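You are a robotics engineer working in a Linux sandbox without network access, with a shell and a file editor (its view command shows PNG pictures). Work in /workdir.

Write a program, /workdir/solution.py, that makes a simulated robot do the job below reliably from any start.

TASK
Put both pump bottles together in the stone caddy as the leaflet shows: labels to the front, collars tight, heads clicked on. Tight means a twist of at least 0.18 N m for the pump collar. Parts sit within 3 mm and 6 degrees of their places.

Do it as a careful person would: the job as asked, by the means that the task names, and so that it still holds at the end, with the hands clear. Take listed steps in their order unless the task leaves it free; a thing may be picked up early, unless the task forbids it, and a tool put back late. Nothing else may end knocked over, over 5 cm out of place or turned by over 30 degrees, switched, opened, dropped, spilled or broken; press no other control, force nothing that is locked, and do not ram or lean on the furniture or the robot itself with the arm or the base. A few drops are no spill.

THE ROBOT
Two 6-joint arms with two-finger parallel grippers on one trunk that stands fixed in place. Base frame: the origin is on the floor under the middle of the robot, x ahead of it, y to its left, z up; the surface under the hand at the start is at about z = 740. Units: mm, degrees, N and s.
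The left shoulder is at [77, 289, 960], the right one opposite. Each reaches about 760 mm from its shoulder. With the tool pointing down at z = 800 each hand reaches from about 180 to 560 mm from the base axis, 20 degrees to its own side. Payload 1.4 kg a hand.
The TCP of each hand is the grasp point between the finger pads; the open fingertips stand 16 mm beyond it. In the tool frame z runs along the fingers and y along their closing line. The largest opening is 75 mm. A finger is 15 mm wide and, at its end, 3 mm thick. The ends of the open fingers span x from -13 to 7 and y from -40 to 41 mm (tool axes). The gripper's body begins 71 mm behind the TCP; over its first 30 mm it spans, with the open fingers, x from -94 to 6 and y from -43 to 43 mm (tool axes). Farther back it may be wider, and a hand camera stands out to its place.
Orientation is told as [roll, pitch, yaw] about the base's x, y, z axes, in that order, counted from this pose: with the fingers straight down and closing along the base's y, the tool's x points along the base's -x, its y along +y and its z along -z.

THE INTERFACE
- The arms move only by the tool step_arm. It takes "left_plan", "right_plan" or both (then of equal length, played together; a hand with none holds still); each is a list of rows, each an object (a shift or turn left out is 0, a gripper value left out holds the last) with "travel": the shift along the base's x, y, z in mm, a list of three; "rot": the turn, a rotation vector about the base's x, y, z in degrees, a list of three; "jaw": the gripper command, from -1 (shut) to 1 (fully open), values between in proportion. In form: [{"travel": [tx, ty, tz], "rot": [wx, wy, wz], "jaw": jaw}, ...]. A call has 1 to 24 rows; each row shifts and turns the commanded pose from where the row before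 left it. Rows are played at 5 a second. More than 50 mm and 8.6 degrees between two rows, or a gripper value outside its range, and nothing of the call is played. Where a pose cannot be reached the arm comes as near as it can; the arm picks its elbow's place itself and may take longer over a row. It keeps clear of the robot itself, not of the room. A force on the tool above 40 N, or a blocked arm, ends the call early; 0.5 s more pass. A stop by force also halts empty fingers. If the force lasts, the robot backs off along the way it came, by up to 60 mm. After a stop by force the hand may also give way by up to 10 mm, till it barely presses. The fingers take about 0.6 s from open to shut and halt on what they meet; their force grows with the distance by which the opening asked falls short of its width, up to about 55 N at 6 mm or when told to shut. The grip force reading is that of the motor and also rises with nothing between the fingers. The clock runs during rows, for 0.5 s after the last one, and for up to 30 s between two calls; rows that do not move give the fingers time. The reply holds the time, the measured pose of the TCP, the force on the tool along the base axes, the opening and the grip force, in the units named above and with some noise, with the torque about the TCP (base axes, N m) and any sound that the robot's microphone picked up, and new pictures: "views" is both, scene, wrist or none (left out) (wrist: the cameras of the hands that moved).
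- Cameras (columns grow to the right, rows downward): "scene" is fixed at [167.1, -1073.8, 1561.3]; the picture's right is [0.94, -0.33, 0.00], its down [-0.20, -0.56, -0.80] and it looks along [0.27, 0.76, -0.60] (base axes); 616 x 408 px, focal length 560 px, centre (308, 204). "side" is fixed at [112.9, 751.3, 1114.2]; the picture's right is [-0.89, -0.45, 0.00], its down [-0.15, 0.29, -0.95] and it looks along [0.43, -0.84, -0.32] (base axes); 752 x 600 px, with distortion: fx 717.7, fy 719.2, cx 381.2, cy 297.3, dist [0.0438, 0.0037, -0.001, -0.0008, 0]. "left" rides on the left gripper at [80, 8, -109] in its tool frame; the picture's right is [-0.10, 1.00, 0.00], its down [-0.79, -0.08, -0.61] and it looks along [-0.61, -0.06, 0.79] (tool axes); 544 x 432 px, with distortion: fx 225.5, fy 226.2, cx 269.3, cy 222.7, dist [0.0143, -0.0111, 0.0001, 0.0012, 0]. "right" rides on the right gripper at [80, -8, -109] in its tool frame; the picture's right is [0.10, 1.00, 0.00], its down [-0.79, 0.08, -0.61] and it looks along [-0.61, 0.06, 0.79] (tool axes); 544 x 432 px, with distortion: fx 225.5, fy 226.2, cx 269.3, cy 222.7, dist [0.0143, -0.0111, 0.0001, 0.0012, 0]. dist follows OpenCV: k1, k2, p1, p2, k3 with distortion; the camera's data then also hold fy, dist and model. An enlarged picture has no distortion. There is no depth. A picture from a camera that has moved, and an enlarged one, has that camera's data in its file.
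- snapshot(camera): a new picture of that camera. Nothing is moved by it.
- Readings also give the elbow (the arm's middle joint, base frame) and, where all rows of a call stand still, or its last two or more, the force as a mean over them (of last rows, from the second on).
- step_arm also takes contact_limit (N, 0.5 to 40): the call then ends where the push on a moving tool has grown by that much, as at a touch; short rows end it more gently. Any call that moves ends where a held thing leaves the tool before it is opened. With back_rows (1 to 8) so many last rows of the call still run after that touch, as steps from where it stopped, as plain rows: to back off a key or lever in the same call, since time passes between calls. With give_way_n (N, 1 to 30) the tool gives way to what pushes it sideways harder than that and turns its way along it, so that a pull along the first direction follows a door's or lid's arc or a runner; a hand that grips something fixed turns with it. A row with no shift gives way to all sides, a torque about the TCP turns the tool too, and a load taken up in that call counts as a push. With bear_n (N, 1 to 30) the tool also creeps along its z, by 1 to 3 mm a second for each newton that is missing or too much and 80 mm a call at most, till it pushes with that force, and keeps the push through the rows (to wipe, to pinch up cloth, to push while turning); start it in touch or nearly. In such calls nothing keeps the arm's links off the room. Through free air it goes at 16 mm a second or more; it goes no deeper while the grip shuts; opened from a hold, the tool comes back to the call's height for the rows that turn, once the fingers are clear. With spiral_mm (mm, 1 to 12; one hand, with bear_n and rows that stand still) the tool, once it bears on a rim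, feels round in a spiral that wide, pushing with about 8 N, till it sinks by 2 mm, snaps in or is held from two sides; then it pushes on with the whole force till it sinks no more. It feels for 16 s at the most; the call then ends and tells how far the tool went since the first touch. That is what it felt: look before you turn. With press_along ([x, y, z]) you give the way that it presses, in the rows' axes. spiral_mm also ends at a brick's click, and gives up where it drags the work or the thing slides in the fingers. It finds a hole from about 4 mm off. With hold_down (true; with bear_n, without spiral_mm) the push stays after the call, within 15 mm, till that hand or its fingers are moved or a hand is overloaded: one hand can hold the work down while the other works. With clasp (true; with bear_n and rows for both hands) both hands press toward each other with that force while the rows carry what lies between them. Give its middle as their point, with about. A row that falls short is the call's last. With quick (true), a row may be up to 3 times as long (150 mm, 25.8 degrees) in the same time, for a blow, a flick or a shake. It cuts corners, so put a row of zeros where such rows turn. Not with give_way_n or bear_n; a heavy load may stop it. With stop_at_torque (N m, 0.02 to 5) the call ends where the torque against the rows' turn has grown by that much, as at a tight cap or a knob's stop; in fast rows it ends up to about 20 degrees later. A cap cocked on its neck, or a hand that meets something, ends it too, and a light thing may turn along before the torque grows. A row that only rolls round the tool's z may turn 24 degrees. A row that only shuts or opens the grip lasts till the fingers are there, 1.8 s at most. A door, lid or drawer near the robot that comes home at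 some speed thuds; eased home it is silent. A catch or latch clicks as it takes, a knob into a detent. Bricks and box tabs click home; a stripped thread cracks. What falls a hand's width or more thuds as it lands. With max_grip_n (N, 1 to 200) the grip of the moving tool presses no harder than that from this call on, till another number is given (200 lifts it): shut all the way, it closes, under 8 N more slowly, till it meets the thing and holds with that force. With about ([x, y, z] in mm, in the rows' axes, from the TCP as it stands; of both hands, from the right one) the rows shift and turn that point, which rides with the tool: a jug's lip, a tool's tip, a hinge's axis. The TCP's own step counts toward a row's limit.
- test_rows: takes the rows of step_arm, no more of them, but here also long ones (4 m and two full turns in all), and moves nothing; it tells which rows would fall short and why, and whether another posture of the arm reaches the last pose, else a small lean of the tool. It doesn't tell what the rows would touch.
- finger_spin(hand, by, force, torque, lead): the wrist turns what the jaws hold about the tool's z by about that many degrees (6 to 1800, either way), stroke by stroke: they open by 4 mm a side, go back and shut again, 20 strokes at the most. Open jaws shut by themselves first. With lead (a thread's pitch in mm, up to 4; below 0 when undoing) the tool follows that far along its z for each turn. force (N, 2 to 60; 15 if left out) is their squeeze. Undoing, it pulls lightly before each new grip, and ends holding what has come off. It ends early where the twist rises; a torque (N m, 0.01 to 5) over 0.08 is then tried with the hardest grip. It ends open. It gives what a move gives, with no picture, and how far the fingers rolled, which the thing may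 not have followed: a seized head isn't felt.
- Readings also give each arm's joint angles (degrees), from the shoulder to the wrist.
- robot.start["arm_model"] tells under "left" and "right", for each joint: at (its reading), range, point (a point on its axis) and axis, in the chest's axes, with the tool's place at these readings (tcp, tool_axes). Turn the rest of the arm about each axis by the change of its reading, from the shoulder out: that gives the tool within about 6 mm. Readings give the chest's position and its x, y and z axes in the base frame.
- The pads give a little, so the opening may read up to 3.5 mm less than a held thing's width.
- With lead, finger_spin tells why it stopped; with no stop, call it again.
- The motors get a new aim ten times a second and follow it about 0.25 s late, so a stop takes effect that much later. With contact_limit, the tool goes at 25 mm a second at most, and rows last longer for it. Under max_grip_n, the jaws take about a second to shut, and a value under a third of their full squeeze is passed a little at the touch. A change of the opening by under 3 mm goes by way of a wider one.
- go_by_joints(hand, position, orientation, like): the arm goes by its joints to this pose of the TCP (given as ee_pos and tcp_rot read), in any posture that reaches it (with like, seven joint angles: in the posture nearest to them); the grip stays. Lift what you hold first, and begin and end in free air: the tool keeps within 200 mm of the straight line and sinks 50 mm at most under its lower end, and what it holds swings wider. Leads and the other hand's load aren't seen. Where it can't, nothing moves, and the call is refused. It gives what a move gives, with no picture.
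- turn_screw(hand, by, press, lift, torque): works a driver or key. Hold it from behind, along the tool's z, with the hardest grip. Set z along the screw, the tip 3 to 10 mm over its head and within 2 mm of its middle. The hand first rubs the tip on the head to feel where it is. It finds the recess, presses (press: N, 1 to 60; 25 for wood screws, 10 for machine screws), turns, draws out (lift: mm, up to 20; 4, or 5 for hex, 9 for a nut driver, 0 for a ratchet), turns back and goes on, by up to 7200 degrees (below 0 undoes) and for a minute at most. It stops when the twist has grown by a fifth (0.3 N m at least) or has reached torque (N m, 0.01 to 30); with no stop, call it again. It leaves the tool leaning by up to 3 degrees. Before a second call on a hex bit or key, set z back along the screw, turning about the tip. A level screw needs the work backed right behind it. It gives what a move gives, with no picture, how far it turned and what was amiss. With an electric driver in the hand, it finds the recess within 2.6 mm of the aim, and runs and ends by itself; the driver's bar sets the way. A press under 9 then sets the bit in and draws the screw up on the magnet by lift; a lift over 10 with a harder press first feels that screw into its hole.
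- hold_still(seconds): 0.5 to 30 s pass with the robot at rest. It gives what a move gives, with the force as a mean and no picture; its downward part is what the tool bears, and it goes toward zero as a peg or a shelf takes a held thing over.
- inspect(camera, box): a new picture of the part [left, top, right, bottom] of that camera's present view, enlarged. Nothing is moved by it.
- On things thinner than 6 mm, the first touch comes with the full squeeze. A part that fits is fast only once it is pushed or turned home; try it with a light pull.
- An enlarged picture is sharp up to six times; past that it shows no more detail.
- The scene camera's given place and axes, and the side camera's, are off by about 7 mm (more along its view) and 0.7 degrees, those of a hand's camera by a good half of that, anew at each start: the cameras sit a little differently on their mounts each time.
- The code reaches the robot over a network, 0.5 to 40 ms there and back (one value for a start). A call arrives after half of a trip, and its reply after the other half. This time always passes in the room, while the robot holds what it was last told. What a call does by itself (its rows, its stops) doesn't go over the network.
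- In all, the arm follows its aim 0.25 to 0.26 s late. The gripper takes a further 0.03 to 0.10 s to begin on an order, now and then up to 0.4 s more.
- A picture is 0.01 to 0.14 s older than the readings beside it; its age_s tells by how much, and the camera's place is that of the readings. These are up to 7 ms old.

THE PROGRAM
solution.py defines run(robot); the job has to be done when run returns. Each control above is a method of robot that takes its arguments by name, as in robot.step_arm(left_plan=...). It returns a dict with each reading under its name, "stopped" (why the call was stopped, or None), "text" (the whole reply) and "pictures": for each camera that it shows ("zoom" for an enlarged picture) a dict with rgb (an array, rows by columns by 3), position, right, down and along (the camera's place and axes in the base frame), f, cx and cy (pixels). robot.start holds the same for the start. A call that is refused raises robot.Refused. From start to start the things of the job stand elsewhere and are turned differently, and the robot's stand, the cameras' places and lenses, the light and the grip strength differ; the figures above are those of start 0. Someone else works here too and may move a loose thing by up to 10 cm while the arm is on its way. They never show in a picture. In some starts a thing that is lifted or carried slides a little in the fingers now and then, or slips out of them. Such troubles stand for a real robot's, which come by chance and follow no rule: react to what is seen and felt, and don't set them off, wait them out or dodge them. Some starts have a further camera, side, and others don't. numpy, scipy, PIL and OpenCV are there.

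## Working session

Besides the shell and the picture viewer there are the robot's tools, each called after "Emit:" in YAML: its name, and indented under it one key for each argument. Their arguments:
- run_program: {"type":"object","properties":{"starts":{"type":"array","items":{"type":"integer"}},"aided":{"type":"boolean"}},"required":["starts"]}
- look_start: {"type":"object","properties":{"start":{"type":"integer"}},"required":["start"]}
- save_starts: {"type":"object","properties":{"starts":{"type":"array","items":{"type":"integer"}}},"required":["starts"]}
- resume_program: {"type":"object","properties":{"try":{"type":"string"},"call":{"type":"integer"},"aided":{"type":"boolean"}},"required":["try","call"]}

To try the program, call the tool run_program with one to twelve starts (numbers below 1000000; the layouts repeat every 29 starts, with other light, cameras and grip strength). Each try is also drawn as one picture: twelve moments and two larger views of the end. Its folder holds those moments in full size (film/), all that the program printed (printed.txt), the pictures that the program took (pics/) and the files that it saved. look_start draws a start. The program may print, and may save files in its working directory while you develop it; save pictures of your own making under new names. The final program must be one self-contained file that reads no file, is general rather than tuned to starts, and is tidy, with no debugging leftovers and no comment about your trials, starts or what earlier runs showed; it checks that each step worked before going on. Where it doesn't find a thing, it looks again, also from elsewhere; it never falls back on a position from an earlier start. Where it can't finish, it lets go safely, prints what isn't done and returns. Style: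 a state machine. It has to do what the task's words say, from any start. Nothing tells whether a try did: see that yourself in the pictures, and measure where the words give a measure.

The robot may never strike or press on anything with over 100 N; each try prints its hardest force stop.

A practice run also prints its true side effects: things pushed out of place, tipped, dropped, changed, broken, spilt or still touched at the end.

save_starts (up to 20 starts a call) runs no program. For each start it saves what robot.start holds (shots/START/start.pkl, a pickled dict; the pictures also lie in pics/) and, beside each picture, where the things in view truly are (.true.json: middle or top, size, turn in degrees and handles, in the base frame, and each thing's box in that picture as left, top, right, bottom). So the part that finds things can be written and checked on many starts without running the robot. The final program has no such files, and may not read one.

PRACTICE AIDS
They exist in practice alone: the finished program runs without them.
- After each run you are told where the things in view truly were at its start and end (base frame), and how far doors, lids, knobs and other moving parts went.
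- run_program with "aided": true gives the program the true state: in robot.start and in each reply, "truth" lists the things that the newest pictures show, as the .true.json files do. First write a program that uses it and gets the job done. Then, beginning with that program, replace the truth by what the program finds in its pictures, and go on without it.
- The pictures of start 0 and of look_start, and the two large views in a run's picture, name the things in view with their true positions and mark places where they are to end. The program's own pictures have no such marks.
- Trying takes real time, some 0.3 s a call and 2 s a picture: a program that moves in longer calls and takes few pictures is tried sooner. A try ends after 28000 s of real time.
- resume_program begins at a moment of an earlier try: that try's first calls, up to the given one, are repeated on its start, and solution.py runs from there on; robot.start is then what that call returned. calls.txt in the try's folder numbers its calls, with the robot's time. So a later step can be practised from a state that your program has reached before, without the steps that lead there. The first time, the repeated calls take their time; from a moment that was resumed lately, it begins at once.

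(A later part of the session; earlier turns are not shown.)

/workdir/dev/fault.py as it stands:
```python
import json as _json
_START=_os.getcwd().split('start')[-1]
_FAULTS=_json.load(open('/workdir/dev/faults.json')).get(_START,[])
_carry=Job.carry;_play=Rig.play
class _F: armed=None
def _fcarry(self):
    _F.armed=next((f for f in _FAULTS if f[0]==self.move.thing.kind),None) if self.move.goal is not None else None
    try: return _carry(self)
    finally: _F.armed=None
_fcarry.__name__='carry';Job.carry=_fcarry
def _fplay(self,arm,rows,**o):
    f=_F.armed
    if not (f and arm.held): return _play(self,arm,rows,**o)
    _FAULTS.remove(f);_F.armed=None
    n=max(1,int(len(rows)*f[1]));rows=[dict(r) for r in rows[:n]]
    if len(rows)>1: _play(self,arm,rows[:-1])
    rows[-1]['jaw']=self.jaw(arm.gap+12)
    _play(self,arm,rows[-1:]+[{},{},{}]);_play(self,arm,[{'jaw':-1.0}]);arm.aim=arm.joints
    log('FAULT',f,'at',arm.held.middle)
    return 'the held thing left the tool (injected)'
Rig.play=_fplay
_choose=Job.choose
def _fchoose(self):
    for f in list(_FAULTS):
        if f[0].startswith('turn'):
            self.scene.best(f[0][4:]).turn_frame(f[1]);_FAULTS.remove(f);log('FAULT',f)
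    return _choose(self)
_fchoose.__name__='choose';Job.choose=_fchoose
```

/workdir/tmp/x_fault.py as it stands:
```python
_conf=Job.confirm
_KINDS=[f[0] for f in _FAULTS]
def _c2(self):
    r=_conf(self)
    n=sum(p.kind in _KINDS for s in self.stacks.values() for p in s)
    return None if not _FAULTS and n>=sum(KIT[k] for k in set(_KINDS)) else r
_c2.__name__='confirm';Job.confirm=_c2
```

```bash
cd /workdir && cat src/00_head.py src/45_scene.py src/60_find.py
```

```text
"""Assembles the two pump bottles in the stone caddy, step by step as the leaflet shows.

The outlines of the things are fitted to enlarged pictures. A Kalman filter gathers these fits
into one belief about the things, the cameras and the errors of both arms; all moves are planned
in that belief. The job itself is the state machine at the end of the file.

Units are mm, degrees, N and s. A pose is a 4x4 matrix in the robot's base frame.
"""
import contextlib
import copy
import functools
import itertools
import math
from collections import Counter, namedtuple

import cv2
import numpy as np
from scipy.sparse.csgraph import dijkstra
from scipy.spatial import ConvexHull
from scipy.spatial.transform import Rotation

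cv2.setNumThreads(1)

# ---------------------------------------------------------------------------- geometry

X, Y, Z = range(3)
UP = np.array([0.0, 0.0, 1.0])
DEG = math.pi / 180
TABLE = 740.0
norm = np.linalg.norm


def unit(v):
    v = np.asarray(v, float)
    return v / np.maximum(norm(v, axis=-1, keepdims=True), 1e-12)


def pose(turn=np.eye(3), place=(0, 0, 0)):
    matrix = np.eye(4)
    matrix[:3, :3] = turn[:3, :3]
    matrix[:3, 3] = place
    return matrix


def shift(x=0.0, y=0.0, z=0.0):
    return pose(place=(x, y, z))


def spin(axis, degrees):
    """The turn about a coordinate axis, for one angle or an array of them."""
    a, b = (axis + 1) % 3, (axis + 2) % 3
    matrix = np.zeros(np.shape(degrees) + (4, 4)) + np.eye(4)
    matrix[..., a, a] = matrix[..., b, b] = np.cos(np.radians(degrees))
    matrix[..., b, a] = np.sin(np.radians(degrees))
    matrix[..., a, b] = -matrix[..., b, a]
    return matrix


def rot(vector):
    return cv2.Rodrigues(np.asarray(vector, float) * DEG)[0]


def rotvec(matrix):
    return Rotation.from_matrix(matrix[..., :3, :3]).as_rotvec(degrees=True)


def inv(matrix):
    return np.linalg.inv(matrix)


def apply(matrix, points):
    """Points moved by one pose, or by each of an array of poses."""
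    place = matrix[:3, 3] if matrix.ndim == 2 else matrix[..., None, :3, 3]
    return np.asarray(points, float) @ matrix[..., :3, :3].swapaxes(-1, -2) + place


def screw(step):
    """The pose of a six-vector of shift and rotation vector."""
    return pose(rot(step[3:]), step[:3])


def unscrew(matrix):
    return np.r_[matrix[:3, 3], rotvec(matrix)]


def carried(local):
    """Takes a small step of a frame to the step of a frame that rides on it at the given pose."""
    back = local[:3, :3].T
    x, y, z = local[:3, 3] * DEG
    matrix = np.zeros((6, 6))
    matrix[:3, :3] = matrix[3:, 3:] = back
    matrix[:3, 3:] = back @ [[0, z, -y], [-z, 0, x], [y, -x, 0]]
    return matrix


def angle(a, b):
    return np.degrees(np.arccos(np.clip((unit(a) * unit(b)).sum(-1), -1, 1)))


def swing(a, b):
    """The shortest rotation that takes direction a to direction b."""
    return rot(unit(np.cross(a, b)) * angle(a, b))


def wrap(degrees):
    return (degrees + 180) % 360 - 180


def heading(vector):
    return math.degrees(math.atan2(vector[1], vector[0]))


# ---------------------------------------------------------------------------- the scene

BOTTLES = ("amber", "green")
PUMP_PARTS = ("barrel", "spring", "piston", "collar", "head")
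DARK_KINDS = ("caddy", "collar", "head")
KIT = Counter(("leaflet", "caddy", "stand") + BOTTLES + 2 * PUMP_PARTS)
TRUNK = (np.eye(4), [Block(160, 500, 0, 0, 850)])
FINISHED_BOTTLE = BOTTLE_BLOCKS + [post(21, 96, 170)]
POCKET_FLOOR = 8.0
FULL_TRUST = 3


class Scene:
    """The arms, the cameras and the things, with what hides or blocks what."""

    def __init__(self, start):
        self.belief = belief = Belief()
        self.arms = [Arm(belief, name, start) for name in HANDS]
        self.fixed_cameras = [Camera(belief, None, camera_pose(data), (6, 6, 12, 0.6, 0.6, 0.6), name, data)
                              for name, data in start["pictures"].items() if name in ("scene", "side")]
        self.things, self.stand_home = [], None
        self.pockets = {side: Frame(belief, None, shift(x=POCKET_X[side], z=POCKET_FLOOR), np.zeros(6))
                        for side in BOTTLES}

    def enlist(self, kind):
        self.things.append(Thing(self.belief, kind))
        return self.things[-1]

    def anchor(self):
        """Ties the pockets to the caddy, and notes where the stand belongs once it is found."""
        for pocket in self.pockets.values():
            pocket.parent = self.best("caddy") or pocket.parent
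        stand = self.best("stand")
        if stand and stand.trust > 1 and not self.stand_home:
            self.stand_home = Frame(self.belief, stand, np.eye(4), np.zeros(6))
            self.stand_home.attach(None)

    def known(self, *kinds):
        """The things whose place is known, the most trusted first."""
        return sorted((thing for thing in self.things if thing.trust > 0 and (thing.kind in kinds or not kinds)),
                      key=lambda thing: -thing.trust)

    def best(self, kind):
        return next(iter(self.known(kind)), None)

    def unread(self):
        """The upright things whose lettered side is not yet known."""
        return [thing for thing in self.known()
                if not thing.is_read and thing.pose[Z, Z] > 0.9 and thing is self.best(thing.kind)]

    def loose(self, *kinds):
        return [thing for thing in self.known(*kinds or ("stand",) + BOTTLES + PUMP_PARTS) if thing.parent is None]

    def lost(self, *kinds):
        return [thing for thing in self.things if thing.trust <= 0 and thing.kind in kinds]

    def missing(self):
        return KIT - Counter(thing.kind for thing in self.known())

    def stand_turn(self, placed):
        """How far the long axis of the stand, in this pose, is turned from the way it belongs."""
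        turn = angle(placed[:3, X], (self.stand_home or self.best("stand")).pose[:3, X])
        return min(turn, 180 - turn)

    def stand_goal(self):
        """The pose to which the stand has to go back; None if it is there."""
        stand = self.best("stand")
        if not (stand and self.stand_home):
            return None
        home = self.stand_home.pose
        home = home @ spin(Z, 180 * (angle(home[:3, X], stand.pose[:3, X]) > 90))
        return home if norm(unscrew(inv(home) @ stand.pose)) > 22 else None

    def level_under(self, point):
        """The height of the caddy's top if that is under the point, else of the table."""
        caddy, block = self.best("caddy"), BLOCKS["caddy"][0]
        return TABLE + block.top * bool(caddy and block_distance(apply(inv(caddy.pose), point) * (1, 1, 0), block) <= 0)

    def other(self, arm):
        return self.arms[arm is self.arms[0]]

    def occlusion(self, camera, kind, place, ignore):
        """A test of which points of a thing at this place, given in the camera's frame, cannot be made out.

        The outline of a dark thing is lost in front of other dark things as well as behind them.
        """
        back = inv(camera.pose)
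        middle = apply(back, place)
        dark = kind in DARK_KINDS
        covers = [(other.shape, other.pose, 1.0, dark and other.kind in DARK_KINDS)
                  for other in self.known() if other not in ignore]
        balls = np.zeros((0, 4))
        for arm in self.arms:
            covers += [(shape, placed, 1.0 if camera is arm.camera else 3.0, dark) for shape, placed in arm.outlines()]
            if camera is not arm.camera:
                covers.append((CAMERA_SHAPE, arm.tool.pose, 0.0, dark))
                balls = np.vstack([balls, place_balls(back, arm.link_balls(arm.joints))])
        near = []
        for shape, placed, grow, behind in covers:
            centre = apply(back @ placed, shape.middle)
            size = sum(math.asin(min(1, radius / norm(place))) for radius, place
                       in ((shape.radius, centre), (SHAPES[kind].radius + 20, middle)))
            if angle(centre, middle) * DEG < size:
                near.append((shape, inv(back @ placed), grow, 3 * behind))

        def hidden(points, outer=True):
            reach = np.clip(points @ balls[:, :3].T / (points * points).sum(1, keepdims=True), 0, 1)
            result = (norm(reach[..., None] * points[:, None] - balls[:, :3], axis=2) < balls[:, 3]).any(1)
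            for shape, into, grow, beyond in near:
                result |= shape.hides(into[:3, 3], apply(into, (1 + beyond * outer) * points), grow)
            return result

        return hidden

    def obstacles(self, ignore=()):
        return [TRUNK] + [(thing.pose, thing.blocks) for thing in self.known() if thing not in ignore]

    def lasting(self):
        """The obstacles that are there to stay, now or later."""
        reserved = [(pocket, FINISHED_BOTTLE) for pocket in self.pockets.values()]
        reserved += [(thing, thing.blocks) for thing in self.known("leaflet", "caddy")]
        reserved.append((self.stand_home, BLOCKS["stand"]))
        return [TRUNK] + [(frame.pose, blocks) for frame, blocks in reserved if frame]

    @staticmethod
    def distances(balls, obstacles, table=TABLE):
        """The distance of each ball to the table or the nearest obstacle, as far as that is under 40 mm."""
        flat = balls.reshape(-1, 4)
        points, radii = np.ascontiguousarray(flat[:, :3]), flat[:, 3]
        room = points[:, 2] - table - radii
        squares = (points * points).sum(1)
        for placed, blocks in obstacles:
            size = max(norm([b.half_x, b.half_y + abs(b.y), max(b.top, -b.foot)]) for b in blocks)
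            origin = placed[:3, 3]
            near = np.flatnonzero(squares - 2 * points @ origin + origin @ origin < (size + 40 + radii) ** 2)
            if len(near):
                local = apply(inv(placed), points[near])
                for block in blocks:
                    room[near] = np.minimum(room[near], block_distance(local, block) - radii[near])
        return room.reshape(balls.shape[:-1])


# ---------------------------------------------------------------------------- searching

WORK_AREA = np.array([[245.0, -740.0], [900.0, 450.0]])
CELLS = box(range(260, 800, 20), range(-700, 441, 20), [TABLE + 12])
LEAFLET_PLACES = box(range(560, 900, 6), range(-420, 320, 6), [TABLE])
LEAFLET_ATTITUDES = spin(Z, np.arange(-112, -67, 2.0)) @ spin(X, -30)

# The tone of each kind, and the range of its lightness against the table.
LOOKS = {
    "caddy": ("grey", -1.5, -0.25), "stand": ("warm", -2, 0.2), "amber": ("warm", -2, 0.2), "green": ("green", -2.5, 0),
    "barrel": ("grey", -0.35, 1), "spring": ("grey", -0.9, -0.1), "piston": ("blue", -2, 0.2),
    "collar": ("grey", -3, -0.7), "head": ("grey", -3, -0.7),
}
Guess = namedtuple("Guess", "value kind placed toppled")
UNSURE = -0.15  # the evidence of a pixel that tells nothing, between -1 for bare table and 1 for the right tone
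OVERHANG = 24  # the pixels by which a thing may jut out of a picture


def patch(xs, ys, zs):
    """A grid of points, half a millimetre apart, on a face."""
    axes = [np.arange(low, high + 0.1, 0.5) for low, high in (xs, ys, zs)]
    return np.stack(np.meshgrid(*axes, indexing="ij"), -1).squeeze()


# Where a thing is lettered, the normal of that face, and the turns after which its outline is the same.
Lettering = namedtuple("Lettering", "points normal turns")
LETTERING = {"caddy": Lettering(patch((-80, 80), (-41, -33), (31, 31)), UP, (0, 180)),
             **dict.fromkeys(BOTTLES, Lettering(patch((-12, 12), (-25, -25), (46, 71)), (0, -1, 0), (0, 90, 180, 270)))}


def all_fronts(thing):
    return list(LETTERING[thing.kind].turns) if thing.kind in LETTERING else [0]


class Finder:
    """Finds things by their colour against the table, and tells them apart by their outline.

    Unseen is, for each cell of the table, the chance that a thing there has been overlooked.
    """

    def __init__(self, eyes):
        self.eyes, self.rig, self.scene, self.belief = eyes, eyes.rig, eyes.scene, eyes.belief
        self.leaflet = self.scene.enlist("leaflet")
        self.leaflet_votes = np.zeros((len(LEAFLET_ATTITUDES), len(LEAFLET_PLACES)))
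        self.unseen = np.ones(len(CELLS))

    def likeliest(self, lost):
        """Where to look next: a free cell that is little seen, near the other things or where one was lost."""
        def nearness(things):
            return np.max([np.exp(-(norm((CELLS - thing.middle)[:, :2], axis=1) / 170) ** 4) for thing in things], 0)

        across, behind, _ = apply(inv(self.leaflet.pose), CELLS).T
        free = self.scene.distances(np.c_[CELLS, np.full(len(CELLS), 10)], self.scene.obstacles()) > 0
        odds = nearness(self.scene.known()) + (4 * nearness(lost) if lost else 0)
        odds *= self.unseen * free * ((behind < 0) | (abs(across) > 230))
        neighbours = norm(CELLS[:, None] - CELLS, axis=2) < 45
        best = np.argmax(odds * (neighbours @ odds))
        self.unseen[neighbours[best]] /= 2
        return CELLS[best]

    def scan(self, wide):
        """Checks the known things in a wide picture, and looks closely at whatever else is on the table."""
        camera = wide.camera
        ground = wide.on_level(np.indices(wide.smooth.shape[:2]).T.swapaxes(0, 1)[..., ::-1], TABLE + 10)
        scales = wide.f / apply(inv(camera.pose), ground)[..., 2].clip(40)
        area = ((ground[..., :2] > WORK_AREA[0]) & (ground[..., :2] < WORK_AREA[1])).all(-1)
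        table = area & ~self.cover(wide, self.scene.known())
        if table.sum() < 2000:
            return
        cells = wide.project(CELLS)
        self.unseen *= 1 - wide.showing(table * np.minimum(scales, 0.8)).sample(cells[None])[0] * wide.holds(cells, 15)
        tones, light = wide.tones(table)
        coloured = np.any(list(tones.values()), axis=0)
        tones["grey"] |= ~coloured & (morph(light, cv2.MORPH_BLACKHAT, 20 * np.median(scales[table])) > 0.2)
        for tone in ("warm", "green", "blue"):
            rim = morph(tones[tone], cv2.MORPH_DILATE, 7) & tones["grey"]
            tones[tone], tones["grey"] = tones[tone] | rim, tones["grey"] & ~rim
        bare = area & ~morph(coloured | tones["grey"], cv2.MORPH_DILATE, 3) & (light > -0.5)
        unchecked = [thing for thing in self.scene.known(*LOOKS) if thing.parent is None]
        for _ in range(30):
            for thing in [thing for thing in unchecked if self.eyes.doubt(camera, thing) < 5]:
                unchecked.remove(thing)
                self.check(wide, tones, thing)
            cover = self.cover(wide, [thing for thing in self.scene.known() if thing not in unchecked])
            blobs = [(size, tone, blob) for tone, mask in tones.items()
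                     for size, blob in self.blobs(mask & area, bare, cover, scales)]
            if not blobs:
                break
            _, tone, blob = max(blobs, key=lambda each: each[0])
            blob = blob if tone == "grey" else self.completed(wide, blob, tones[tone])
            picture = self.rig.picture(camera, ground[blob], 18)
            guesses = self.guesses(picture, wide, tone, blob, bare & table, cover & ~blob)[:2] if picture else []
            if not any(self.adopt(picture, guess, unchecked) or self.find_propped(camera, guess) for guess in guesses):
                area &= ~blob
        for thing in unchecked:
            if self.eyes.doubt(camera, thing) < thing.shape.radius / 5:
                self.check(wide, tones, thing)
        self.scene.anchor()

    def completed(self, wide, blob, mask):
        """The patch with as much more of the mask as joins it in front of the leaflet or the caddy."""
        backdrop = wide.silhouette(self.leaflet.shape, self.leaflet.pose, 12)
        for caddy in self.scene.known("caddy"):
            backdrop |= wide.silhouette(caddy.shape, caddy.pose, 6)
        backdrop &= ~self.cover(wide, self.scene.known("stand", "piston", *BOTTLES))
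        labels = cv2.connectedComponents((blob | (mask & backdrop)).astype(np.uint8))[1]
        return labels == labels[blob][0]

    def cover(self, picture, things):
        """The part of the picture that the arms and these things fill."""
        mask = np.zeros(picture.smooth.shape[:2], np.uint8)
        for thing in things:
            mask |= picture.silhouette(thing.shape, thing.pose, 4 + 3 * thing.shape.rough)
        for arm in self.scene.arms:
            own = picture.camera is arm.camera
            for shape, placed in arm.outlines():
                mask |= picture.silhouette(shape, placed, 3 if own else 15)
            for *centre, radius in [] if own else place_balls(inv(picture.camera.pose), arm.balls(arm.joints, arm.gap)):
                if centre[2] > 60:
                    cv2.circle(mask, picture.pixels(np.array(centre)).astype(int).tolist(),
                               int((radius + 10) * picture.f / centre[2]), 1, -1)
        return mask > 0

    @staticmethod
    def blobs(mask, table, cover, scales):
        """The patches of the mask that have the bulk of a thing and table around them, with their area."""
        _, labels = cv2.connectedComponents(morph(mask & ~cover, cv2.MORPH_CLOSE, 3).astype(np.uint8))
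        sizes = np.bincount(labels.ravel(), (scales ** -2.0).ravel())
        thick = cv2.distanceTransform((labels > 0).astype(np.uint8), cv2.DIST_L2, 3) > np.maximum(4.5 * scales, 1.5)
        for label in np.unique(labels[thick]):
            blob = labels == label
            around = morph(blob, cv2.MORPH_DILATE, 9) & ~morph(blob, cv2.MORPH_DILATE, 5)
            shown = around & ~cover
            if sizes[label] < 45000 and (shown & table).sum() > 0.15 * around.sum() + 0.35 * shown.sum():
                yield sizes[label], blob

    def guesses(self, picture, wide, tone, blob, bare, cover):
        """What the patch may be and how it would lie, the best guess first."""
        middle = np.argwhere(blob).mean(0)[::-1]
        scale = picture.scale_at(wide.on_level(middle, TABLE + 20))
        factor = min(1.0, 1 / scale)
        small = picture.reduced(factor)
        near, bare, cover = (small.adopt(wide, mask) for mask in (blob, bare, cover))
        if not bare.any():
            return []
        tones, light = small.tones(bare)
        unsure = cover | np.any([mask for name, mask in tones.items() if name != tone], axis=0)
        found, level = [], self.scene.level_under(wide.on_level(middle, TABLE + 55))
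        for kind, (own_tone, darkest, lightest) in LOOKS.items():
            shape = SHAPES[kind]
            if own_tone != tone:
                continue
            mask = picture.coils(scale).reduced(factor).smooth > 0.5 if kind == "spring" else tones[tone]
            mask = morph(mask, cv2.MORPH_CLOSE, 4)
            evidence = np.where(unsure | (mask & ~morph(near, cv2.MORPH_DILATE, 16)), UNSURE, 2.0 * mask - 1)
            options = []
            for down in RESTS[kind] if self.scene.lost(kind) else RESTS[kind][:1]:
                toppled = down is not RESTS[kind][0]
                for turn in range(0, 360, 10):
                    attitude = spin(Z, turn) @ pose(swing(down, -UP))
                    placed = resting(kind, attitude, np.zeros(2), level if toppled else TABLE)
                    value, placed = self.match(small, evidence, shape, placed, wide, middle)
                    options.append(Guess(value * (0.97 if toppled else 1), kind, placed, toppled))
            best = max(options, key=lambda guess: guess.value)
            inside = small.silhouette(shape, best.placed)
            shown = inside & ~unsure
            filled = best.value > 0.4 * inside.sum() and mask[shown].sum() > 0.65 * shown.sum()
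            if filled and darkest < np.median(light[shown]) < lightest:
                found.append(best)
        return sorted(found, key=lambda guess: -guess.value)

    @staticmethod
    def match(picture, evidence, shape, placed, wide, pixel):
        """Slides a shape at its height, from the ray through a pixel of the wide picture, to the most evidence."""
        height = apply(placed, shape.middle)[2]
        middle = wide.on_level(pixel, height)
        inside = picture.silhouette(shape, shift(*middle[:2]) @ placed)
        outside = morph(inside, cv2.MORPH_DILATE, 7)
        left, top, width, high = cv2.boundingRect(outside.astype(np.uint8))
        if not width:
            return 0.0, shift(*middle[:2]) @ placed
        template = (1.5 * inside - 0.5 * outside)[top:top + high, left:left + width]
        padded = np.pad(evidence.astype(np.float32), OVERHANG, constant_values=UNSURE)
        _, value, _, corner = cv2.minMaxLoc(cv2.matchTemplate(padded, template.astype(np.float32), cv2.TM_CCORR))
        pixel = picture.project(middle) + corner - (left, top) - OVERHANG
        return value, shift(*picture.on_level(pixel, height)[:2]) @ placed

    def adopt(self, picture, guess, unchecked):
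        """Takes a guess for true if its edges bear it out: as a known thing seen anew, a lost one, or a new one."""
        camera, shape = picture.camera, SHAPES[guess.kind]
        middle = apply(guess.placed, shape.middle)
        carry = carried(inv(shift(*middle)) @ guess.placed)
        slack = math.sqrt(np.trace(self.belief.spread(None, camera)[3:, 3:]) + ROCKING.get(guess.kind, 0) ** 2)
        spread = carry @ variances((2, 2, 2, slack, slack, 5)) @ carry.T
        along = carry[:, :3] @ (middle - camera.pose[:3, 3]) * (0.01 + 0.015 * slack)
        placed = inv(camera.pose) @ guess.placed
        fit = Fit(picture, shape, placed, spread + np.outer(along, along),
                  self.scene.occlusion(camera, guess.kind, middle, unchecked)).best()
        if fit.match < 0.65 or fit.share < 0.45:
            return False
        twins = [thing for thing in unchecked if thing.kind == guess.kind
                 and norm(thing.middle - middle) < 10 + 4 * self.eyes.doubt(camera, thing)]
        if (twins or guess.toppled) and fit.match < shape.clear:
            return False
        thing = min(twins or self.scene.lost(guess.kind) or [self.scene.enlist(guess.kind)],
                    key=lambda each: norm(each.middle - middle))
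        placed = placed @ screw(fit.step)
        if twins:
            unchecked.remove(thing)
            turn = heading((inv(camera.pose @ placed) @ thing.pose)[:3, X])
            placed = placed @ spin(Z, turn)
        else:
            turn = rotvec(camera.pose @ placed @ inv(guess.placed))[2]
            thing.lay(shift(*middle) @ spin(Z, turn) @ shift(*-middle) @ guess.placed, 40, 8)
            thing.trust, thing.fronts = 0, all_fronts(thing)
        self.belief.expect(camera, thing, placed, (1.5, 1.5, 0.03 * norm(placed[:3, 3]), 90, 90, 90),
                           pose(swing(UP, inv(placed)[:3, 3] - shape.middle), shape.middle))
        thing.trust = min(thing.trust + 1, FULL_TRUST)
        if self.eyes.sight(picture, thing):
            self.read_front(picture, thing)
        if fit.match < shape.clear:
            thing.stir(0.08 * shape.radius, 3)
        return True

    def find_propped(self, camera, guess):
        """Seeks a long thing that is lost in all attitudes near that of the guess, as it may lean on something."""
        lost = self.scene.lost(guess.kind)
        if not (lost and guess.kind in self.scene.missing() and guess.kind in BOTTLES + ("barrel", "piston")):
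            return False
        thing, middle = lost[0], apply(guess.placed, lost[0].shape.middle)
        picture = self.rig.picture(camera, apply(guess.placed, thing.shape.points), 25)

        def match(turn):
            thing.put(None, pose(rot(turn), middle) @ shift(*-middle) @ guess.placed, np.full(6, 10))
            fit = self.eyes.trial(picture, thing)
            return fit.match * (fit.share > 0.5)

        if picture and match(max(box(*[(-25, 0, 25)] * 3), key=match)) > 0.82 and self.eyes.sight(picture, thing):
            thing.trust, thing.fronts = 1, all_fronts(thing)
        return thing.trust > 0

    def check(self, wide, tones, thing):
        """Looks closely at a thing unless it is well known and its colour still shows where it should."""
        shown = wide.silhouette(thing.shape, thing.pose) & ~self.cover(wide, set(self.scene.known()) - {thing})
        if shown.sum() < 25:
            return
        if thing.trust >= FULL_TRUST and thing.is_read and tones[LOOKS[thing.kind][0]][shown].mean() > 0.5:
            return
        picture = self.eyes.close_up(wide.camera, [thing], 0.4)
        seen = picture and self.eyes.sight(picture, thing)
        if seen:
            thing.trust = min(thing.trust + 1, FULL_TRUST)
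            self.read_front(picture, thing)
        elif seen is False:
            thing.trust -= 1 if tones[LOOKS[thing.kind][0]][shown].mean() > 0.15 else FULL_TRUST

    def read_front(self, picture, thing):
        """Narrows down which side of the thing is lettered, and turns its frame to match."""
        for turn in list(thing.fronts):
            if thing.is_read:
                break
            lettered = self.is_lettered(picture, thing, turn)
            if lettered:
                thing.fronts = [turn]
            elif lettered is False:
                thing.fronts.remove(turn)
        if thing.is_read:
            thing.turn_frame(thing.fronts.pop())
            thing.fronts = [0]

    def is_misread(self, cameras, bottle):
        """Whether new pictures show a label on another side of the bottle, or its front blank."""
        pictures = filter(None, (self.eyes.close_up(camera, [bottle]) for camera in cameras))
        seen = {(turn == 0, self.is_lettered(picture, bottle, turn))
                for picture in pictures for turn in LETTERING[bottle.kind].turns}
        return (True, True) not in seen and ((True, False) in seen or (False, True) in seen)

    def is_lettered(self, picture, thing, turn):
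        """True if the side at this turn shows pale strokes, False if it shows bare tinted glass, else None."""
        lettering = LETTERING[thing.kind]
        placed = inv(picture.camera.pose) @ thing.pose @ spin(Z, turn)
        local = apply(placed, lettering.points)
        pixels, few = picture.pixels(local), local[::8, ::8].reshape(-1, 3)
        hidden = self.scene.occlusion(picture.camera, thing.kind, thing.middle, [thing])
        if angle(-few.mean(0), placed[:3, :3] @ lettering.normal) > 75 or picture.scale_at(thing.middle) < 1.2 \
                or not picture.holds(pixels).all() or hidden(few).mean() > 0.1:
            return None
        logs = np.log(picture.sample(pixels) + BLACK_LEVEL)
        tint = np.ptp(logs, axis=2)
        strokes = ((morph(logs.min(2), cv2.MORPH_TOPHAT, 11) > 0.15) & (tint < 0.7)).mean()
        if strokes < 0.03 and np.median(tint) > 0.25 and thing.kind in BOTTLES:
            return False
        return True if strokes > 0.16 else None

    def place_leaflet(self, wide):
        """Votes for the places where the leaflet's outline would have edges on it and print within."""
        steps = np.linspace(0.03, 0.97, 16)
        sides = [(np.c_[420 * steps - 210, 0 * steps, 0 * steps + z], (0, 0, way)) for z, way in ((9, -1), (307, 1))]
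        sides += [(np.c_[0 * steps + 210 * way, 0 * steps, 307 * steps], (way, 0, 0)) for way in (-1, 1)]
        inner, outer = (np.vstack([points + step * np.array(way) for points, way in sides]) for step in (-7, 7))
        face = box(range(-180, 181, 45), [0], range(40, 281, 40))
        light = np.log(wide.smooth[..., 2] + BLACK_LEVEL)
        printed = cv2.blur((morph(light, cv2.MORPH_BLACKHAT, 7) > 0.15).astype(np.float32), (15, 15))
        shown = 1 - self.cover(wide, self.scene.known(*LOOKS)).astype(np.float32)
        layers = wide.showing(cv2.merge([morph(light, cv2.MORPH_CLOSE, 3), np.minimum(10 * printed, 1), shown]))
        for attitude, votes in zip(LEAFLET_ATTITUDES, self.leaflet_votes):
            pixels = [wide.project(LEAFLET_PLACES[:, None] + apply(attitude, each)) for each in (inner, outer, face)]
            within, without, sheet = (layers.sample(each) * wide.holds(each)[..., None] for each in pixels)
            step = (within - without)[..., 0]
            edges = np.clip(np.maximum(step, -0.3 * step) / 0.15, 0, 1) * within[..., 2] * without[..., 2]
            votes += (edges.mean(1) * (sheet[..., 1] * sheet[..., 2]).mean(1)) ** 2
        turn, place = np.unravel_index(self.leaflet_votes.argmax(), self.leaflet_votes.shape)
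        self.leaflet.local, self.leaflet.trust = shift(*LEAFLET_PLACES[place]) @ LEAFLET_ATTITUDES[turn], FULL_TRUST
```

```bash
cd /workdir && sed -n 1,290p src/70_job.py
```

```text
# ---------------------------------------------------------------------------- the job

STAND_WEIGHT, STAND_PACE = 5.0, 0.3
THREAD_PITCH, THREAD_TURN, TIGHT_HEIGHT, TIGHT_TORQUE = 2.0, 1100.0, 96.0, 0.3
SURVEY_POSTURES = np.array([(-22.0, -25, 100, 84, 0, 0), (-12, 5, 70, 82, 0, 0)])
PATIENCE, SEARCHES = 40, 10


class Job:
    """The state machine. Each state is a method that returns the next one; a setback leads to recover.

    The stacks hold what is in place in each pocket, from the bottle up, and side names the one that is worked on.
    Fast are the collars found tight and the heads found clicked on and facing front. Patience runs out over the
    attempts since the last step forward.
    """

    def __init__(self, robot):
        self.robot, self.scene = robot, Scene(robot.start)
        self.rig = Rig(robot, self.scene)
        self.eyes = Eyes(self.rig, self.scene)
        self.finder, self.planner = Finder(self.eyes), Planner(self.scene)
        self.stacks, self.fast, self.clicked = {side: [] for side in BOTTLES}, set(), set()
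        self.views = list(itertools.product(self.scene.arms, SURVEY_POSTURES))
        self.arm, self.side, self.move, self.part = self.scene.arms[0], BOTTLES[0], None, None
        self.patience, self.searches, self.sought = PATIENCE, 0, None

    def run(self):
        state = self.begin
        while state:
            try:
                state = state()
            except (Setback, self.robot.Refused) as setback:
                print(f"Setback in {state.__name__}: {setback}.")
                self.patience -= 1
                self.planner.unrest += 0.5
                state = self.recover if self.patience > 0 else self.finish

    # ---- helpers

    @property
    def stack(self):
        return self.stacks[self.side]

    @property
    def socket(self):
        return self.stack[0] if self.stack else self.scene.pockets[self.side]

    @property
    def front(self):
        """The heading in the socket that counts as the front: midway between those of the bottle and the caddy."""
        return -heading(self.socket.local[:3, X]) / 2

    @property
    def cameras(self):
        return [self.arm.camera] + self.scene.fixed_cameras

    def awaited(self, side):
        """The kind of part that comes next on this side."""
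        return (side, *PUMP_PARTS, None)[len(self.stacks[side])]

    def host(self, thing):
        """What the part goes into or onto."""
        return [self.scene.pockets[self.side].parent, *self.stack][FITTINGS[thing.kind].host]

    def height(self, thing):
        return (inv(self.socket.pose) @ thing.pose)[2, 3]

    def askew(self, head):
        return abs(heading(head.local[:3, X]) - self.front)

    def advance(self):
        self.patience, self.planner.unrest = PATIENCE, 0.0

    def go(self, arm, joints, gap=None):
        self.arm = arm
        pace = 1.0 if not arm.held else STAND_PACE if arm.held.kind == "stand" else 0.7
        self.rig.drive(arm, self.planner.route(arm, joints, gap or arm.gap), pace, gap)

    def travel(self, arm, joints, gap=None):
        """Takes the other arm out of the way, and this one to the posture."""
        other = self.scene.other(arm)
        if abs(other.joints - other.rest).max() > 3:
            self.go(other, other.rest)
        self.go(arm, joints, gap)

    def lift(self):
        """Straight up, and with a part in the hand so far that it is out of any bottle below."""
        thing = self.arm.held
        height = SKIM + 5 if thing and thing.kind == "stand" else HOVER
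        for pocket in self.scene.pockets.values() if thing and thing.kind in FITTINGS else ():
            x, y, z = apply(inv(pocket.pose) @ self.arm.tool.pose, PAD)
            if math.hypot(x, y) < 40:
                height = max(HOVER / 2, FITTINGS[thing.kind].clear + self.move.hold.height + 18 - z)
        self.rig.rise(self.arm, height)

    def release(self):
        """Lets go, and takes the fingers off the thing."""
        arm, hold = self.arm, self.move.hold
        self.rig.open(arm, hold.width + 0.85 * hold.room)
        self.part, arm.held = arm.held, None
        self.part.attach(None)
        self.rig.rise(arm, HOVER + 30 * (self.part.kind == "collar"))

    def sees(self, thing):
        """Whether the hand's camera sees the thing in its place; if it cannot tell, it looks from nearby."""
        arm, posture = self.arm, self.arm.joints
        seen = self.eyes.seek(arm, thing)
        if seen is None:
            self.go(arm, self.planner.peek(arm, thing.middle))
            seen = self.eyes.seek(arm, thing)
            if seen:
                self.go(arm, posture)
        return seen

    def lose(self, thing, reason):
        """Forgets a thing that is not where it should be."""
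        for arm in self.scene.arms:
            arm.held = None if arm.held is thing else arm.held
        for stack in self.stacks.values():
            stack[:] = [part for part in stack if part is not thing]
        thing.attach(None)
        thing.trust, self.finder.unseen[:] = 0, 1
        return Setback(f"the {thing.kind} {reason}")

    # ---- looking round

    def begin(self):
        """Clears the view of the fixed cameras, and finds what they show."""
        for arm in self.scene.arms:
            self.eyes.find_fingers(arm, Picture(arm.camera, self.robot.start["pictures"][arm.name]))
            self.rig.drive(arm, [arm.rest])
        pictures = [self.rig.picture(camera) for camera in self.scene.fixed_cameras]
        for picture in pictures:
            self.finder.place_leaflet(picture)
        for picture in pictures:
            self.finder.scan(picture)
        return self.survey

    def survey(self):
        """Looks down at one more part of the table."""
        arm, posture = self.views.pop(0)
        self.travel(arm, posture * (SIDE[arm.name], 1, 1, 1, 1, 1))
        picture = self.rig.picture(arm.camera)
        self.finder.scan(picture)
        self.finder.place_leaflet(picture)
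        return self.take_stock

    def take_stock(self):
        """Goes on looking till the whole kit is found, or what is missing has been sought for long enough."""
        if self.views:
            return self.survey
        self.patience -= 1
        if self.patience <= 0:
            return self.finish
        if self.scene.missing() != self.sought:
            self.sought, self.searches = self.scene.missing(), 0
        if (self.sought and self.searches < SEARCHES) or "caddy" in self.sought or self.scene.unread():
            return self.search
        if not self.planner.table:
            places = np.array([thing.middle[:2] for thing in self.scene.known(*LOOKS) if thing.trust > 1])
            self.planner.table = places.min(0) - (0, 60), places.max(0)
        return self.choose

    def search(self):
        """Looks from a new place: at a face that may be lettered, or for a thing that is missing."""
        self.searches += 1
        if self.searches % 5 == 4:
            return self.peer
        unread = next(iter(self.scene.unread()), None)
        if unread:
            lettering, placed = LETTERING[unread.kind], unread.pose @ spin(Z, self.planner.random.choice(unread.fronts))
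            target, normal = apply(placed, lettering.points.mean((0, 1))), placed[:3, :3] @ lettering.normal
        else:
            target, normal = self.finder.likeliest(self.scene.lost(*self.sought)), UP
        self.travel(*self.planner.viewpoint(target, normal), FULL_GAP)
        self.finder.scan(self.rig.picture(self.arm.camera))
        return self.take_stock

    def peer(self):
        """Looks whether a missing part has got into a place that awaits it.

        A spring cannot be seen there; one that was lost right over it counts as inside till the piston tells.
        """
        for side in BOTTLES:
            self.side, kind = side, self.awaited(side)
            over = any(norm((thing.middle - self.socket.pose[:3, 3])[:2]) < 20 for thing in self.scene.lost(kind))
            if kind in self.sought and (kind != "spring" or (over and self.searches > 5)):
                self.part = self.scene.enlist(kind)
                self.part.local = self.socket.pose
                self.look_at_socket(kind)
                if self.is_in_socket(self.part):
                    self.part.trust = FULL_TRUST
                    return self.confirm
                self.part.attach(None)
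        return self.take_stock

    def look_at_socket(self, kind):
        target = apply(self.socket.pose, [0, 0, FITTINGS[kind].release + BLOCKS[kind][-1].top])
        self.travel(*self.planner.viewpoint(target), FULL_GAP)

    # ---- deciding

    def choose(self):
        """Makes fast what is in place, fetches what the bottles would be in the way of, then takes the next part."""
        for side, stack in self.stacks.items():
            if stack and stack[-1].kind in ("collar", "head") and stack[-1] not in self.fast:
                self.side, top = side, stack[-1]
                return self.tighten if top.kind == "collar" else self.start(cheapest(
                    self.planner.fitting(top, picks, self.socket.pose) for picks in self.planner.all_picks(top)))
        level = min(map(len, self.stacks.values()))
        sides = sorted((side for side in BOTTLES if len(self.stacks[side]) == level),
                       key=lambda side: -self.scene.pockets[side].pose[0, 3])
        self.side, done = sides[0], level > len(PUMP_PARTS)
        move = cheapest(self.planner.plan(thing, self.socket.pose, thing.kind == self.awaited(self.side))
                        for thing in self.scene.loose(*PUMP_PARTS)
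                        if level <= PUMP_PARTS.index(thing.kind) + 1 and self.planner.is_awkward(thing))
        home = self.scene.stand_goal()
        if not move and home is not None and (done or self.patience == PATIENCE - 1):
            move = self.planner.homeward(self.scene.best("stand"), home, done)
        if move or done:
            return self.start(move) if move else self.review
        options = [(np.inf, self.side, None)]
        for side in sides:
            self.side = side
            moves = [self.planner.plan(thing, self.socket.pose, True) for thing in self.scene.loose(self.awaited(side))]
            options += [(move.cost + FULL_TRUST - move.thing.trust, side, move) for move in moves if move]
            if any(cost < EASY for cost, _, _ in options):
                break
        _, self.side, move = min(options, key=lambda option: option[0])
        return self.start(move)

    def start(self, move):
        self.move = move
        return self.approach if move else self.search

    # ---- taking and putting

    def approach(self):
        """Takes the open fingers round the thing, looking at it on the way down."""
        _, arm, thing, hold, grip, _, _ = self.move
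        planned = thing.middle
        self.travel(arm, arm.joints_for(aloft(thing.pose @ grip, HOVER)), hold.width + hold.room)
        thing.stir(1.5, 1.5)
        if not self.sees(thing):
            raise self.lose(thing, "is not where it was")
        if norm(thing.middle - planned) > 12:
            return self.take_stock
        self.rig.glide(arm, aloft(thing.pose @ grip, HOVER - 12))
        if hold != HOLDS[thing.kind][0] or thing.kind == "stand":
            self.eyes.look(arm.camera, thing)
            self.rig.settle(arm, aloft(thing.pose @ grip, HOVER / 2))
        self.rig.glide(arm, aloft(thing.pose @ grip, 3))
        thing.stir(0.5, 0.5)
        if self.eyes.look(arm.camera, thing)[0] is False:
            raise self.lose(thing, "is not between the fingers")
        self.rig.settle(arm, thing.pose @ grip, tries=2)
        return self.grasp

    def grasp(self):
        _, arm, thing, hold, _, _, _ = self.move
        self.rig.grip(arm, hold.force)
        if not (arm.gap > 3 if hold.rough else -4.5 < arm.gap - hold.width < 2.5):
            self.rig.open(arm, hold.width + hold.room)
            thing.stir(4, 6)
            raise Setback(f"the fingers did not close on the {thing.kind}")
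        if thing.kind == "stand":
            self.rig.load(arm, STAND_WEIGHT, thing.middle)
        arm.held, thing.trust = thing, FULL_TRUST
        self.scene.anchor()
        thing.attach(arm.tool)
        axis = thing.local[:3, Z]
        thing.local = pose(swing(axis, axis * (1, hold.rough, 1)), PAD) @ shift(*-PAD) @ thing.local
        thing.loosen((0.7, 1.5, 0.7, 2, 3, 2), arm.tool.pose @ shift(*PAD))
        thing.loosen((0, 0, 0, 0, 0, 3.5))
        if thing in self.stack:
            self.eyes.find_held(arm)
            return self.press
        self.lift()
        self.eyes.find_held(arm)
        return self.carry

    def carry(self):
        """Takes the part over its goal; if it sits otherwise in the fingers than planned, the plan is made anew."""
        _, arm, thing, hold, grip, goal, final = self.move
        gripped = shift(z=hold.height)
        if goal is None or norm(unscrew(inv(gripped) @ grip @ thing.local @ gripped)) > 7:
            self.patience -= 1
            move = self.planner.replan(self.move, self.socket.pose)
            if not move or self.patience <= 0:
                raise Setback(f"there is no place for the {thing.kind} in this grip")
```

```bash
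cd /workdir && sed -n 290,600p src/70_job.py
```

```text
                raise Setback(f"there is no place for the {thing.kind} in this grip")
            self.move = move
            return self.carry
        low_way = self.planner.skim(arm, thing, grip, goal) if thing.kind == "stand" else None
        if low_way is None:
            self.travel(arm, arm.joints_for(aloft(goal @ grip, FITTINGS[thing.kind].clear + 18 if final else HOVER)))
        else:
            self.rig.drive(arm, low_way, STAND_PACE)
        before = thing.local
        if not self.eyes.find_held(arm) and final:
            self.move = self.move._replace(goal=None, final=False)
            return self.carry
        if norm(rotvec(inv(before) @ thing.local)) > 5:
            return self.carry
        return self.insert if final else self.set_down

    def set_down(self):
        _, arm, thing, _, _, goal, _ = self.move
        self.rig.settle(arm, aloft(goal @ inv(thing.local), 7), tries=2)
        thing.loosen((1, 0.2, 1, 0.3, 2, 0.3), arm.tool.pose @ shift(*PAD))
        self.eyes.look(arm.camera, thing)
        self.rig.glide(arm, shift(z=-0.8) @ goal @ inv(thing.local), 0.1, touching=True)
        if thing.kind == "stand":
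            self.rig.load(arm, -STAND_WEIGHT, thing.middle)
        self.release()
        thing.lay(resting(thing.kind, thing.settled()[1], thing.middle), 3, 4)
        if not self.sees(thing):
            raise self.lose(thing, "did not stay where it was put")
        return self.take_stock

    # ---- fitting

    def over_socket(self, height, offset=(0, 0), sway=0.0):
        """The tool pose that holds the part at this height, in line with the mouth of its host till it is in."""
        thing = self.arm.held
        host, back = self.host(thing), inv(self.socket.pose)
        mouth = apply(back @ host.pose, [0, 0, host.blocks[-1].top])[:2] * (host.kind != "caddy")
        mouth *= np.clip((height - FITTINGS[thing.kind].gate + 16) / 8, 0, 1)
        turn = self.front if thing.kind in FACING else heading((back @ self.move.goal)[:3, X])
        return self.socket.pose @ shift(*(mouth + offset), height) @ spin(Z, turn + sway) @ inv(thing.local)

    def line_up(self, height, cameras):
        """Sees the part and its host in the same pictures, and holds the one over the other."""
        arm, thing = self.arm, self.arm.held
        host = self.host(thing)
        others = [part for part in self.stack[:2] if part is not host]
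        self.rig.glide(arm, self.over_socket(height + 3))
        thing.loosen((0.5, 0.1, 0.5, 0.3, 1, 0.3), arm.tool.pose @ shift(*PAD))
        verdicts = [self.eyes.look(camera, host, thing, *others[1:], also=others[:1]) for camera in cameras]
        for part, seen in zip((host, thing), zip(*verdicts)):
            if verdict(seen) is False:
                part.unsettle((0.8, 0.8, 0.6, 0.3, 0.3, 0.3))
                raise Setback(f"the {part.kind} is not seen where it should be")
        self.rig.settle(arm, self.over_socket(height))

    def circle_down(self, top, bottom, snags):
        """Lowers the part, circling so that it finds its way in; it ends in the middle.

        After snags it goes more slowly and in wider circles, and a bottle is turned to and fro as well.
        """
        kind, count = self.arm.held.kind, 24 if snags else 12
        turns = np.arange(1, count + 1) * 2 * math.pi / 4.4
        offsets = (0.5 + 0.6 * snags) * np.c_[np.cos(turns), np.sin(turns)] * (turns < turns[-1])[:, None]
        sways = min(3 * snags, 7) * (kind in BOTTLES) * np.sin(np.linspace(0, 4 * math.pi, count + 1)[1:])
        tools = [self.over_socket(*step) for step in zip(np.linspace(top, bottom, count + 1)[1:], offsets, sways)]
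        self.rig.trace(self.arm, tools, 2.5 * (kind == "head"))

    def insert(self):
        """Lowers the part bit by bit; where it sits on a rim it is lifted, lined up again and circled more widely."""
        thing, caddy = self.arm.held, self.scene.pockets[self.side].parent
        fitting = FITTINGS[thing.kind]
        caddy.stir(1, 0.5)
        self.line_up(fitting.clear + 12, self.cameras[:1])
        height, snags = fitting.gate + 3, 0
        self.line_up(height, self.cameras)
        for _ in range(12):
            lower = max(height - (7.5 if snags else 9), fitting.release)
            last = lower == fitting.release
            self.circle_down(height, lower, snags)
            caddy.stir(snags, snags / 2)
            if self.height(thing) < lower + 3 + last * min(snags, 2) and (thing.kind != "head" or self.click()):
                if last:
                    self.release()
                    return self.confirm
                height, snags = lower, 0
            elif snags < 4:
                height, snags = fitting.gate + 3 if thing.kind == "head" else self.height(thing) + 2.5, snags + 1
                thing.loosen((0.5, 0.2, 0.5, 1.5, 2.5, 1.5), self.arm.tool.pose @ shift(*PAD))
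                thing.loosen((0, 0, 0, 0, 0, 3))
                self.line_up(height, self.cameras[::-1])
            else:
                break
        raise Setback(f"the {thing.kind} does not go in")

    def click(self):
        """Pushes the held head straight down its stem, harder and harder; True once it is heard to snap on."""
        arm, head = self.arm, self.arm.held
        self.rig.glide(arm, self.over_socket(self.height(head)), 0.3, touching=True)
        for force in range(4, 30, 3):
            if head in self.clicked or self.rig.snapped:
                break
            self.rig.push(arm, arm.joints_for(self.over_socket(self.height(head))), -force, head.pose[:3, 3])
        self.rig.drive(arm, [arm.joints_for(self.over_socket(self.height(head)))], 0.2, touching=True)
        if self.rig.snapped:
            self.clicked.add(head)
        return head in self.clicked

    def press(self):
        """Turns a head that is on its stem to the front, and clicks it on if it is not yet."""
        self.click()
        self.release()
        return self.confirm

    def is_in_socket(self, thing, heights=None):
        """Measures how the part sits; False if it is not seen. A spring in its place is hidden by the barrel."""
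        fitting = FITTINGS[thing.kind]
        heights = heights or [*np.arange(fitting.seat, fitting.gate + 4, 4)] + [SUNK_HEIGHT] * (thing.kind == "piston")
        seen = self.eyes.gauge(self.cameras, thing, self.socket, heights, self.stack[:1] or [self.host(thing)])
        return bool(seen) or (thing.kind == "spring" and self.height(thing) < fitting.seat + 1)

    def is_seated(self, thing):
        return (abs(self.height(thing) - FITTINGS[thing.kind].seat) < (8 if thing.kind == "head" else 4)
                and angle(thing.pose[:3, Z], self.socket.pose[:3, Z]) < 6)

    def confirm(self):
        """Sees whether the part has come to rest in its place; if it seems not, looks again from elsewhere."""
        thing = self.part
        if not (self.is_in_socket(thing) and self.is_seated(thing)):
            thing.attach(None)
            self.look_at_socket(thing.kind)
            if not self.is_in_socket(thing):
                raise self.lose(thing, "is not seen in its place")
        if thing not in self.stack:
            if not self.is_seated(thing):
                thing.attach(None)
                if thing.kind == "piston" and self.height(thing) < SUNK_HEIGHT + 5:
                    raise self.lose(self.stack[-1], "is not under its piston")
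                raise Setback(f"the {thing.kind} does not sit right")
            if thing.kind in BOTTLES and self.finder.is_misread(self.cameras, thing):
                thing.attach(None)
                thing.fronts = all_fronts(thing)
                raise Setback(f"the label of the {thing.kind} bottle is not at the front")
            self.stack.append(thing)
            self.advance()
        if thing.kind == "head" and self.askew(thing) < 3 and (
                thing in self.clicked or self.height(thing) < FITTINGS["head"].seat + 1.2):
            self.fast.add(thing)
        return self.take_stock

    def twist(self, arc, at, degrees, torque, pace):
        """Turns the collar stroke by stroke along the arc of grips, from the one that the open hand is at.

        Returns the grip that the hand ends at, how far the collar turned, and whether the torque stopped it.
        """
        arm, hold, turned = self.arm, HOLDS["collar"][0], 0.0
        step = rotvec(arc[1] @ inv(arc[0]))[2]
        while True:
            falls = [shift(z=TIGHT_HEIGHT + 2.5 + THREAD_PITCH * step * index / 360) for index in range(len(arc))]
            postures = arm.joints_for(self.socket.pose @ falls @ arc)
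            self.rig.drive(arm, postures[at::-1])
            self.rig.settle(arm, arm.tool_at(postures[0]), tries=2)
            self.rig.grip(arm, hold.force)
            if abs(arm.gap - hold.width) > 3:
                raise Setback("the fingers did not close on the collar")
            last = min(len(arc), 1 + math.ceil((degrees - turned) / abs(step)))
            stopped = self.rig.drive(arm, postures[1:last], pace, touching=True, stop_at_torque=torque)
            at = norm(postures - arm.joints, axis=1).argmin()
            turned += abs(step) * (at if stopped else last - 1)
            self.rig.open(arm, hold.width + hold.room)
            if stopped or turned >= degrees - 1:
                return at, turned, "torque" in str(stopped)

    def tighten(self):
        """Screws the collar down till it holds the torque twice over; one that binds too high is undone again."""
        collar, hold = self.stack[-1], HOLDS["collar"][0]
        arm, arc, entries = self.planner.stroke(collar, self.socket.pose @ shift(z=TIGHT_HEIGHT + 2.5))

        def around(index, above):
            return self.socket.pose @ shift(z=TIGHT_HEIGHT + 2.5 + above) @ arc[index]

        self.travel(arm, arm.joints_for(around(entries[0], 70)), hold.width + hold.room)
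        self.scene.pockets[self.side].parent.stir(1, 0.5)
        for above in (35, 0):
            if not verdict(self.eyes.look(arm.camera, self.socket, collar)):
                raise Setback("the collar is not seen where it should be")
            self.rig.glide(arm, around(entries[0], above))
        self.eyes.look(arm.camera, collar)
        at, turned, tight = entries[0], 0.0, False
        for _ in range(4):
            if not tight and turned < 1.4 * THREAD_TURN:
                at, more, stopped = self.twist(arc, at, 1.5 * THREAD_TURN - turned, TIGHT_TORQUE, 0.8)
                at, last, tight = self.twist(arc, at, 24, TIGHT_TORQUE + 0.05, 0.2) if stopped else (at, 0, False)
                turned += more + last
        high = self.is_in_socket(collar, [TIGHT_HEIGHT, TIGHT_HEIGHT + 4]) and self.height(collar) > TIGHT_HEIGHT + 1.8
        if tight and high:
            at = len(arc) - 1 - self.twist(arc[::-1], len(arc) - 1 - at, turned + 120, 2 * TIGHT_TORQUE, 0.6)[0]
        way_out = entries[abs(entries - at).argmin()]
        way_back = np.linspace(at, way_out, 1 + abs(at - way_out)).round().astype(int)
        self.rig.drive(arm, arm.joints_for(around(way_back, 0)))
        self.rig.rise(arm, 70)
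        if high or not tight:
            raise Setback("the collar did not come down tight")
        self.fast.add(collar)
        self.advance()
        return self.take_stock

    # ---- ending

    def recover(self):
        """Gets the hand clear, and takes stock of what it holds and of what lies where.

        An empty arm that is in free air and near one of its limits is not taken any nearer to it.
        """
        arm, caddy = self.arm, self.scene.best("caddy")
        self.rig.relax(arm)
        self.rig.play(arm, [{}])
        if arm.held and arm.gap < EMPTY_GAP:
            self.lose(arm.held, "left the hand")
        if not arm.held and arm.squeezing:
            self.rig.open(arm, arm.gap + 12)
        if arm.held or arm.leeway(arm.joints) > 4 or self.planner.room(arm) < 15:
            self.lift()
        if caddy:
            caddy.stir(3, 1.5)
            if verdict([self.eyes.look(camera, caddy)[0] for camera in self.cameras]) is False:
                caddy.stir(12, 5)
                caddy.trust *= bool(verdict([self.eyes.look(camera, caddy)[0] for camera in self.cameras]))
        for camera in self.cameras[::-1]:
            self.finder.scan(self.rig.picture(camera))
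        if not arm.held:
            return self.take_stock
        ready = self.eyes.find_held(arm) and self.scene.best("caddy") and not self.scene.unread()
        self.move = self.move._replace(goal=None, final=self.move.final and ready and self.planner.unrest < 1.5)
        return self.carry

    def review(self):
        """A last look at both bottles, with the hands out of the way."""
        self.travel(self.arm, self.arm.rest, FULL_GAP)
        for side, (bottle, *_, head) in self.stacks.items():
            self.side = side
            head.unsettle((0.3, 0.3, 1, 0, 0, 2))
            seen = verdict([self.eyes.look(camera, head, bottle)[0] for camera in self.scene.fixed_cameras])
            if seen and self.askew(head) > 4.2:
                self.fast.remove(head)
                return self.take_stock
        return self.finish

    def finish(self):
        """Puts down what is held, takes the hands away, and tells what is not done."""
        for arm in (self.arm, self.scene.other(self.arm)):
            with contextlib.suppress(Setback, self.robot.Refused):
                if arm.held:
                    self.let_go(arm)
            with contextlib.suppress(Setback, self.robot.Refused):
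                self.go(arm, arm.rest)
        undone = [f"the {kind} is not in place on the {side} side" for side, stack in self.stacks.items()
                  for kind in ("bottle", *PUMP_PARTS)[len(stack):]]
        undone += [f"the {part.kind} of the {side} bottle is not fast" for side, stack in self.stacks.items()
                   for part in stack if part.kind in ("collar", "head") and part not in self.fast]
        if self.scene.stand_goal() is not None:
            undone.append("the stand is not back in its place")
        print("Not done: " + "; ".join(undone) + "." if undone else "Both pump bottles are put together.")

    def let_go(self, arm):
        """Lowers the held thing, over a free place if one can be reached, till it touches down."""
        with contextlib.suppress(Setback):
            move = self.planner.replan(self.move._replace(goal=None, final=False), None)
            if move:
                self.travel(arm, arm.joints_for(aloft(move.goal @ move.grip, HOVER)))
        clearance = apply(arm.held.pose, arm.held.shape.points)[:, 2].min() - TABLE
        self.rig.glide(arm, shift(z=-clearance) @ arm.tool.pose, touching=True, contact_limit=20)
        self.release()


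def run(robot):
    Job(robot).run()
```

```bash
cd /workdir && dev/B dev/fault.py tmp/x_fault.py && wc -l solution.py && df -h . | tail -1 && du -sh runs
```

```text
2898 lines
2898 solution.py
/dev/vda        252G   35G   48G  42% /
33G	runs
```

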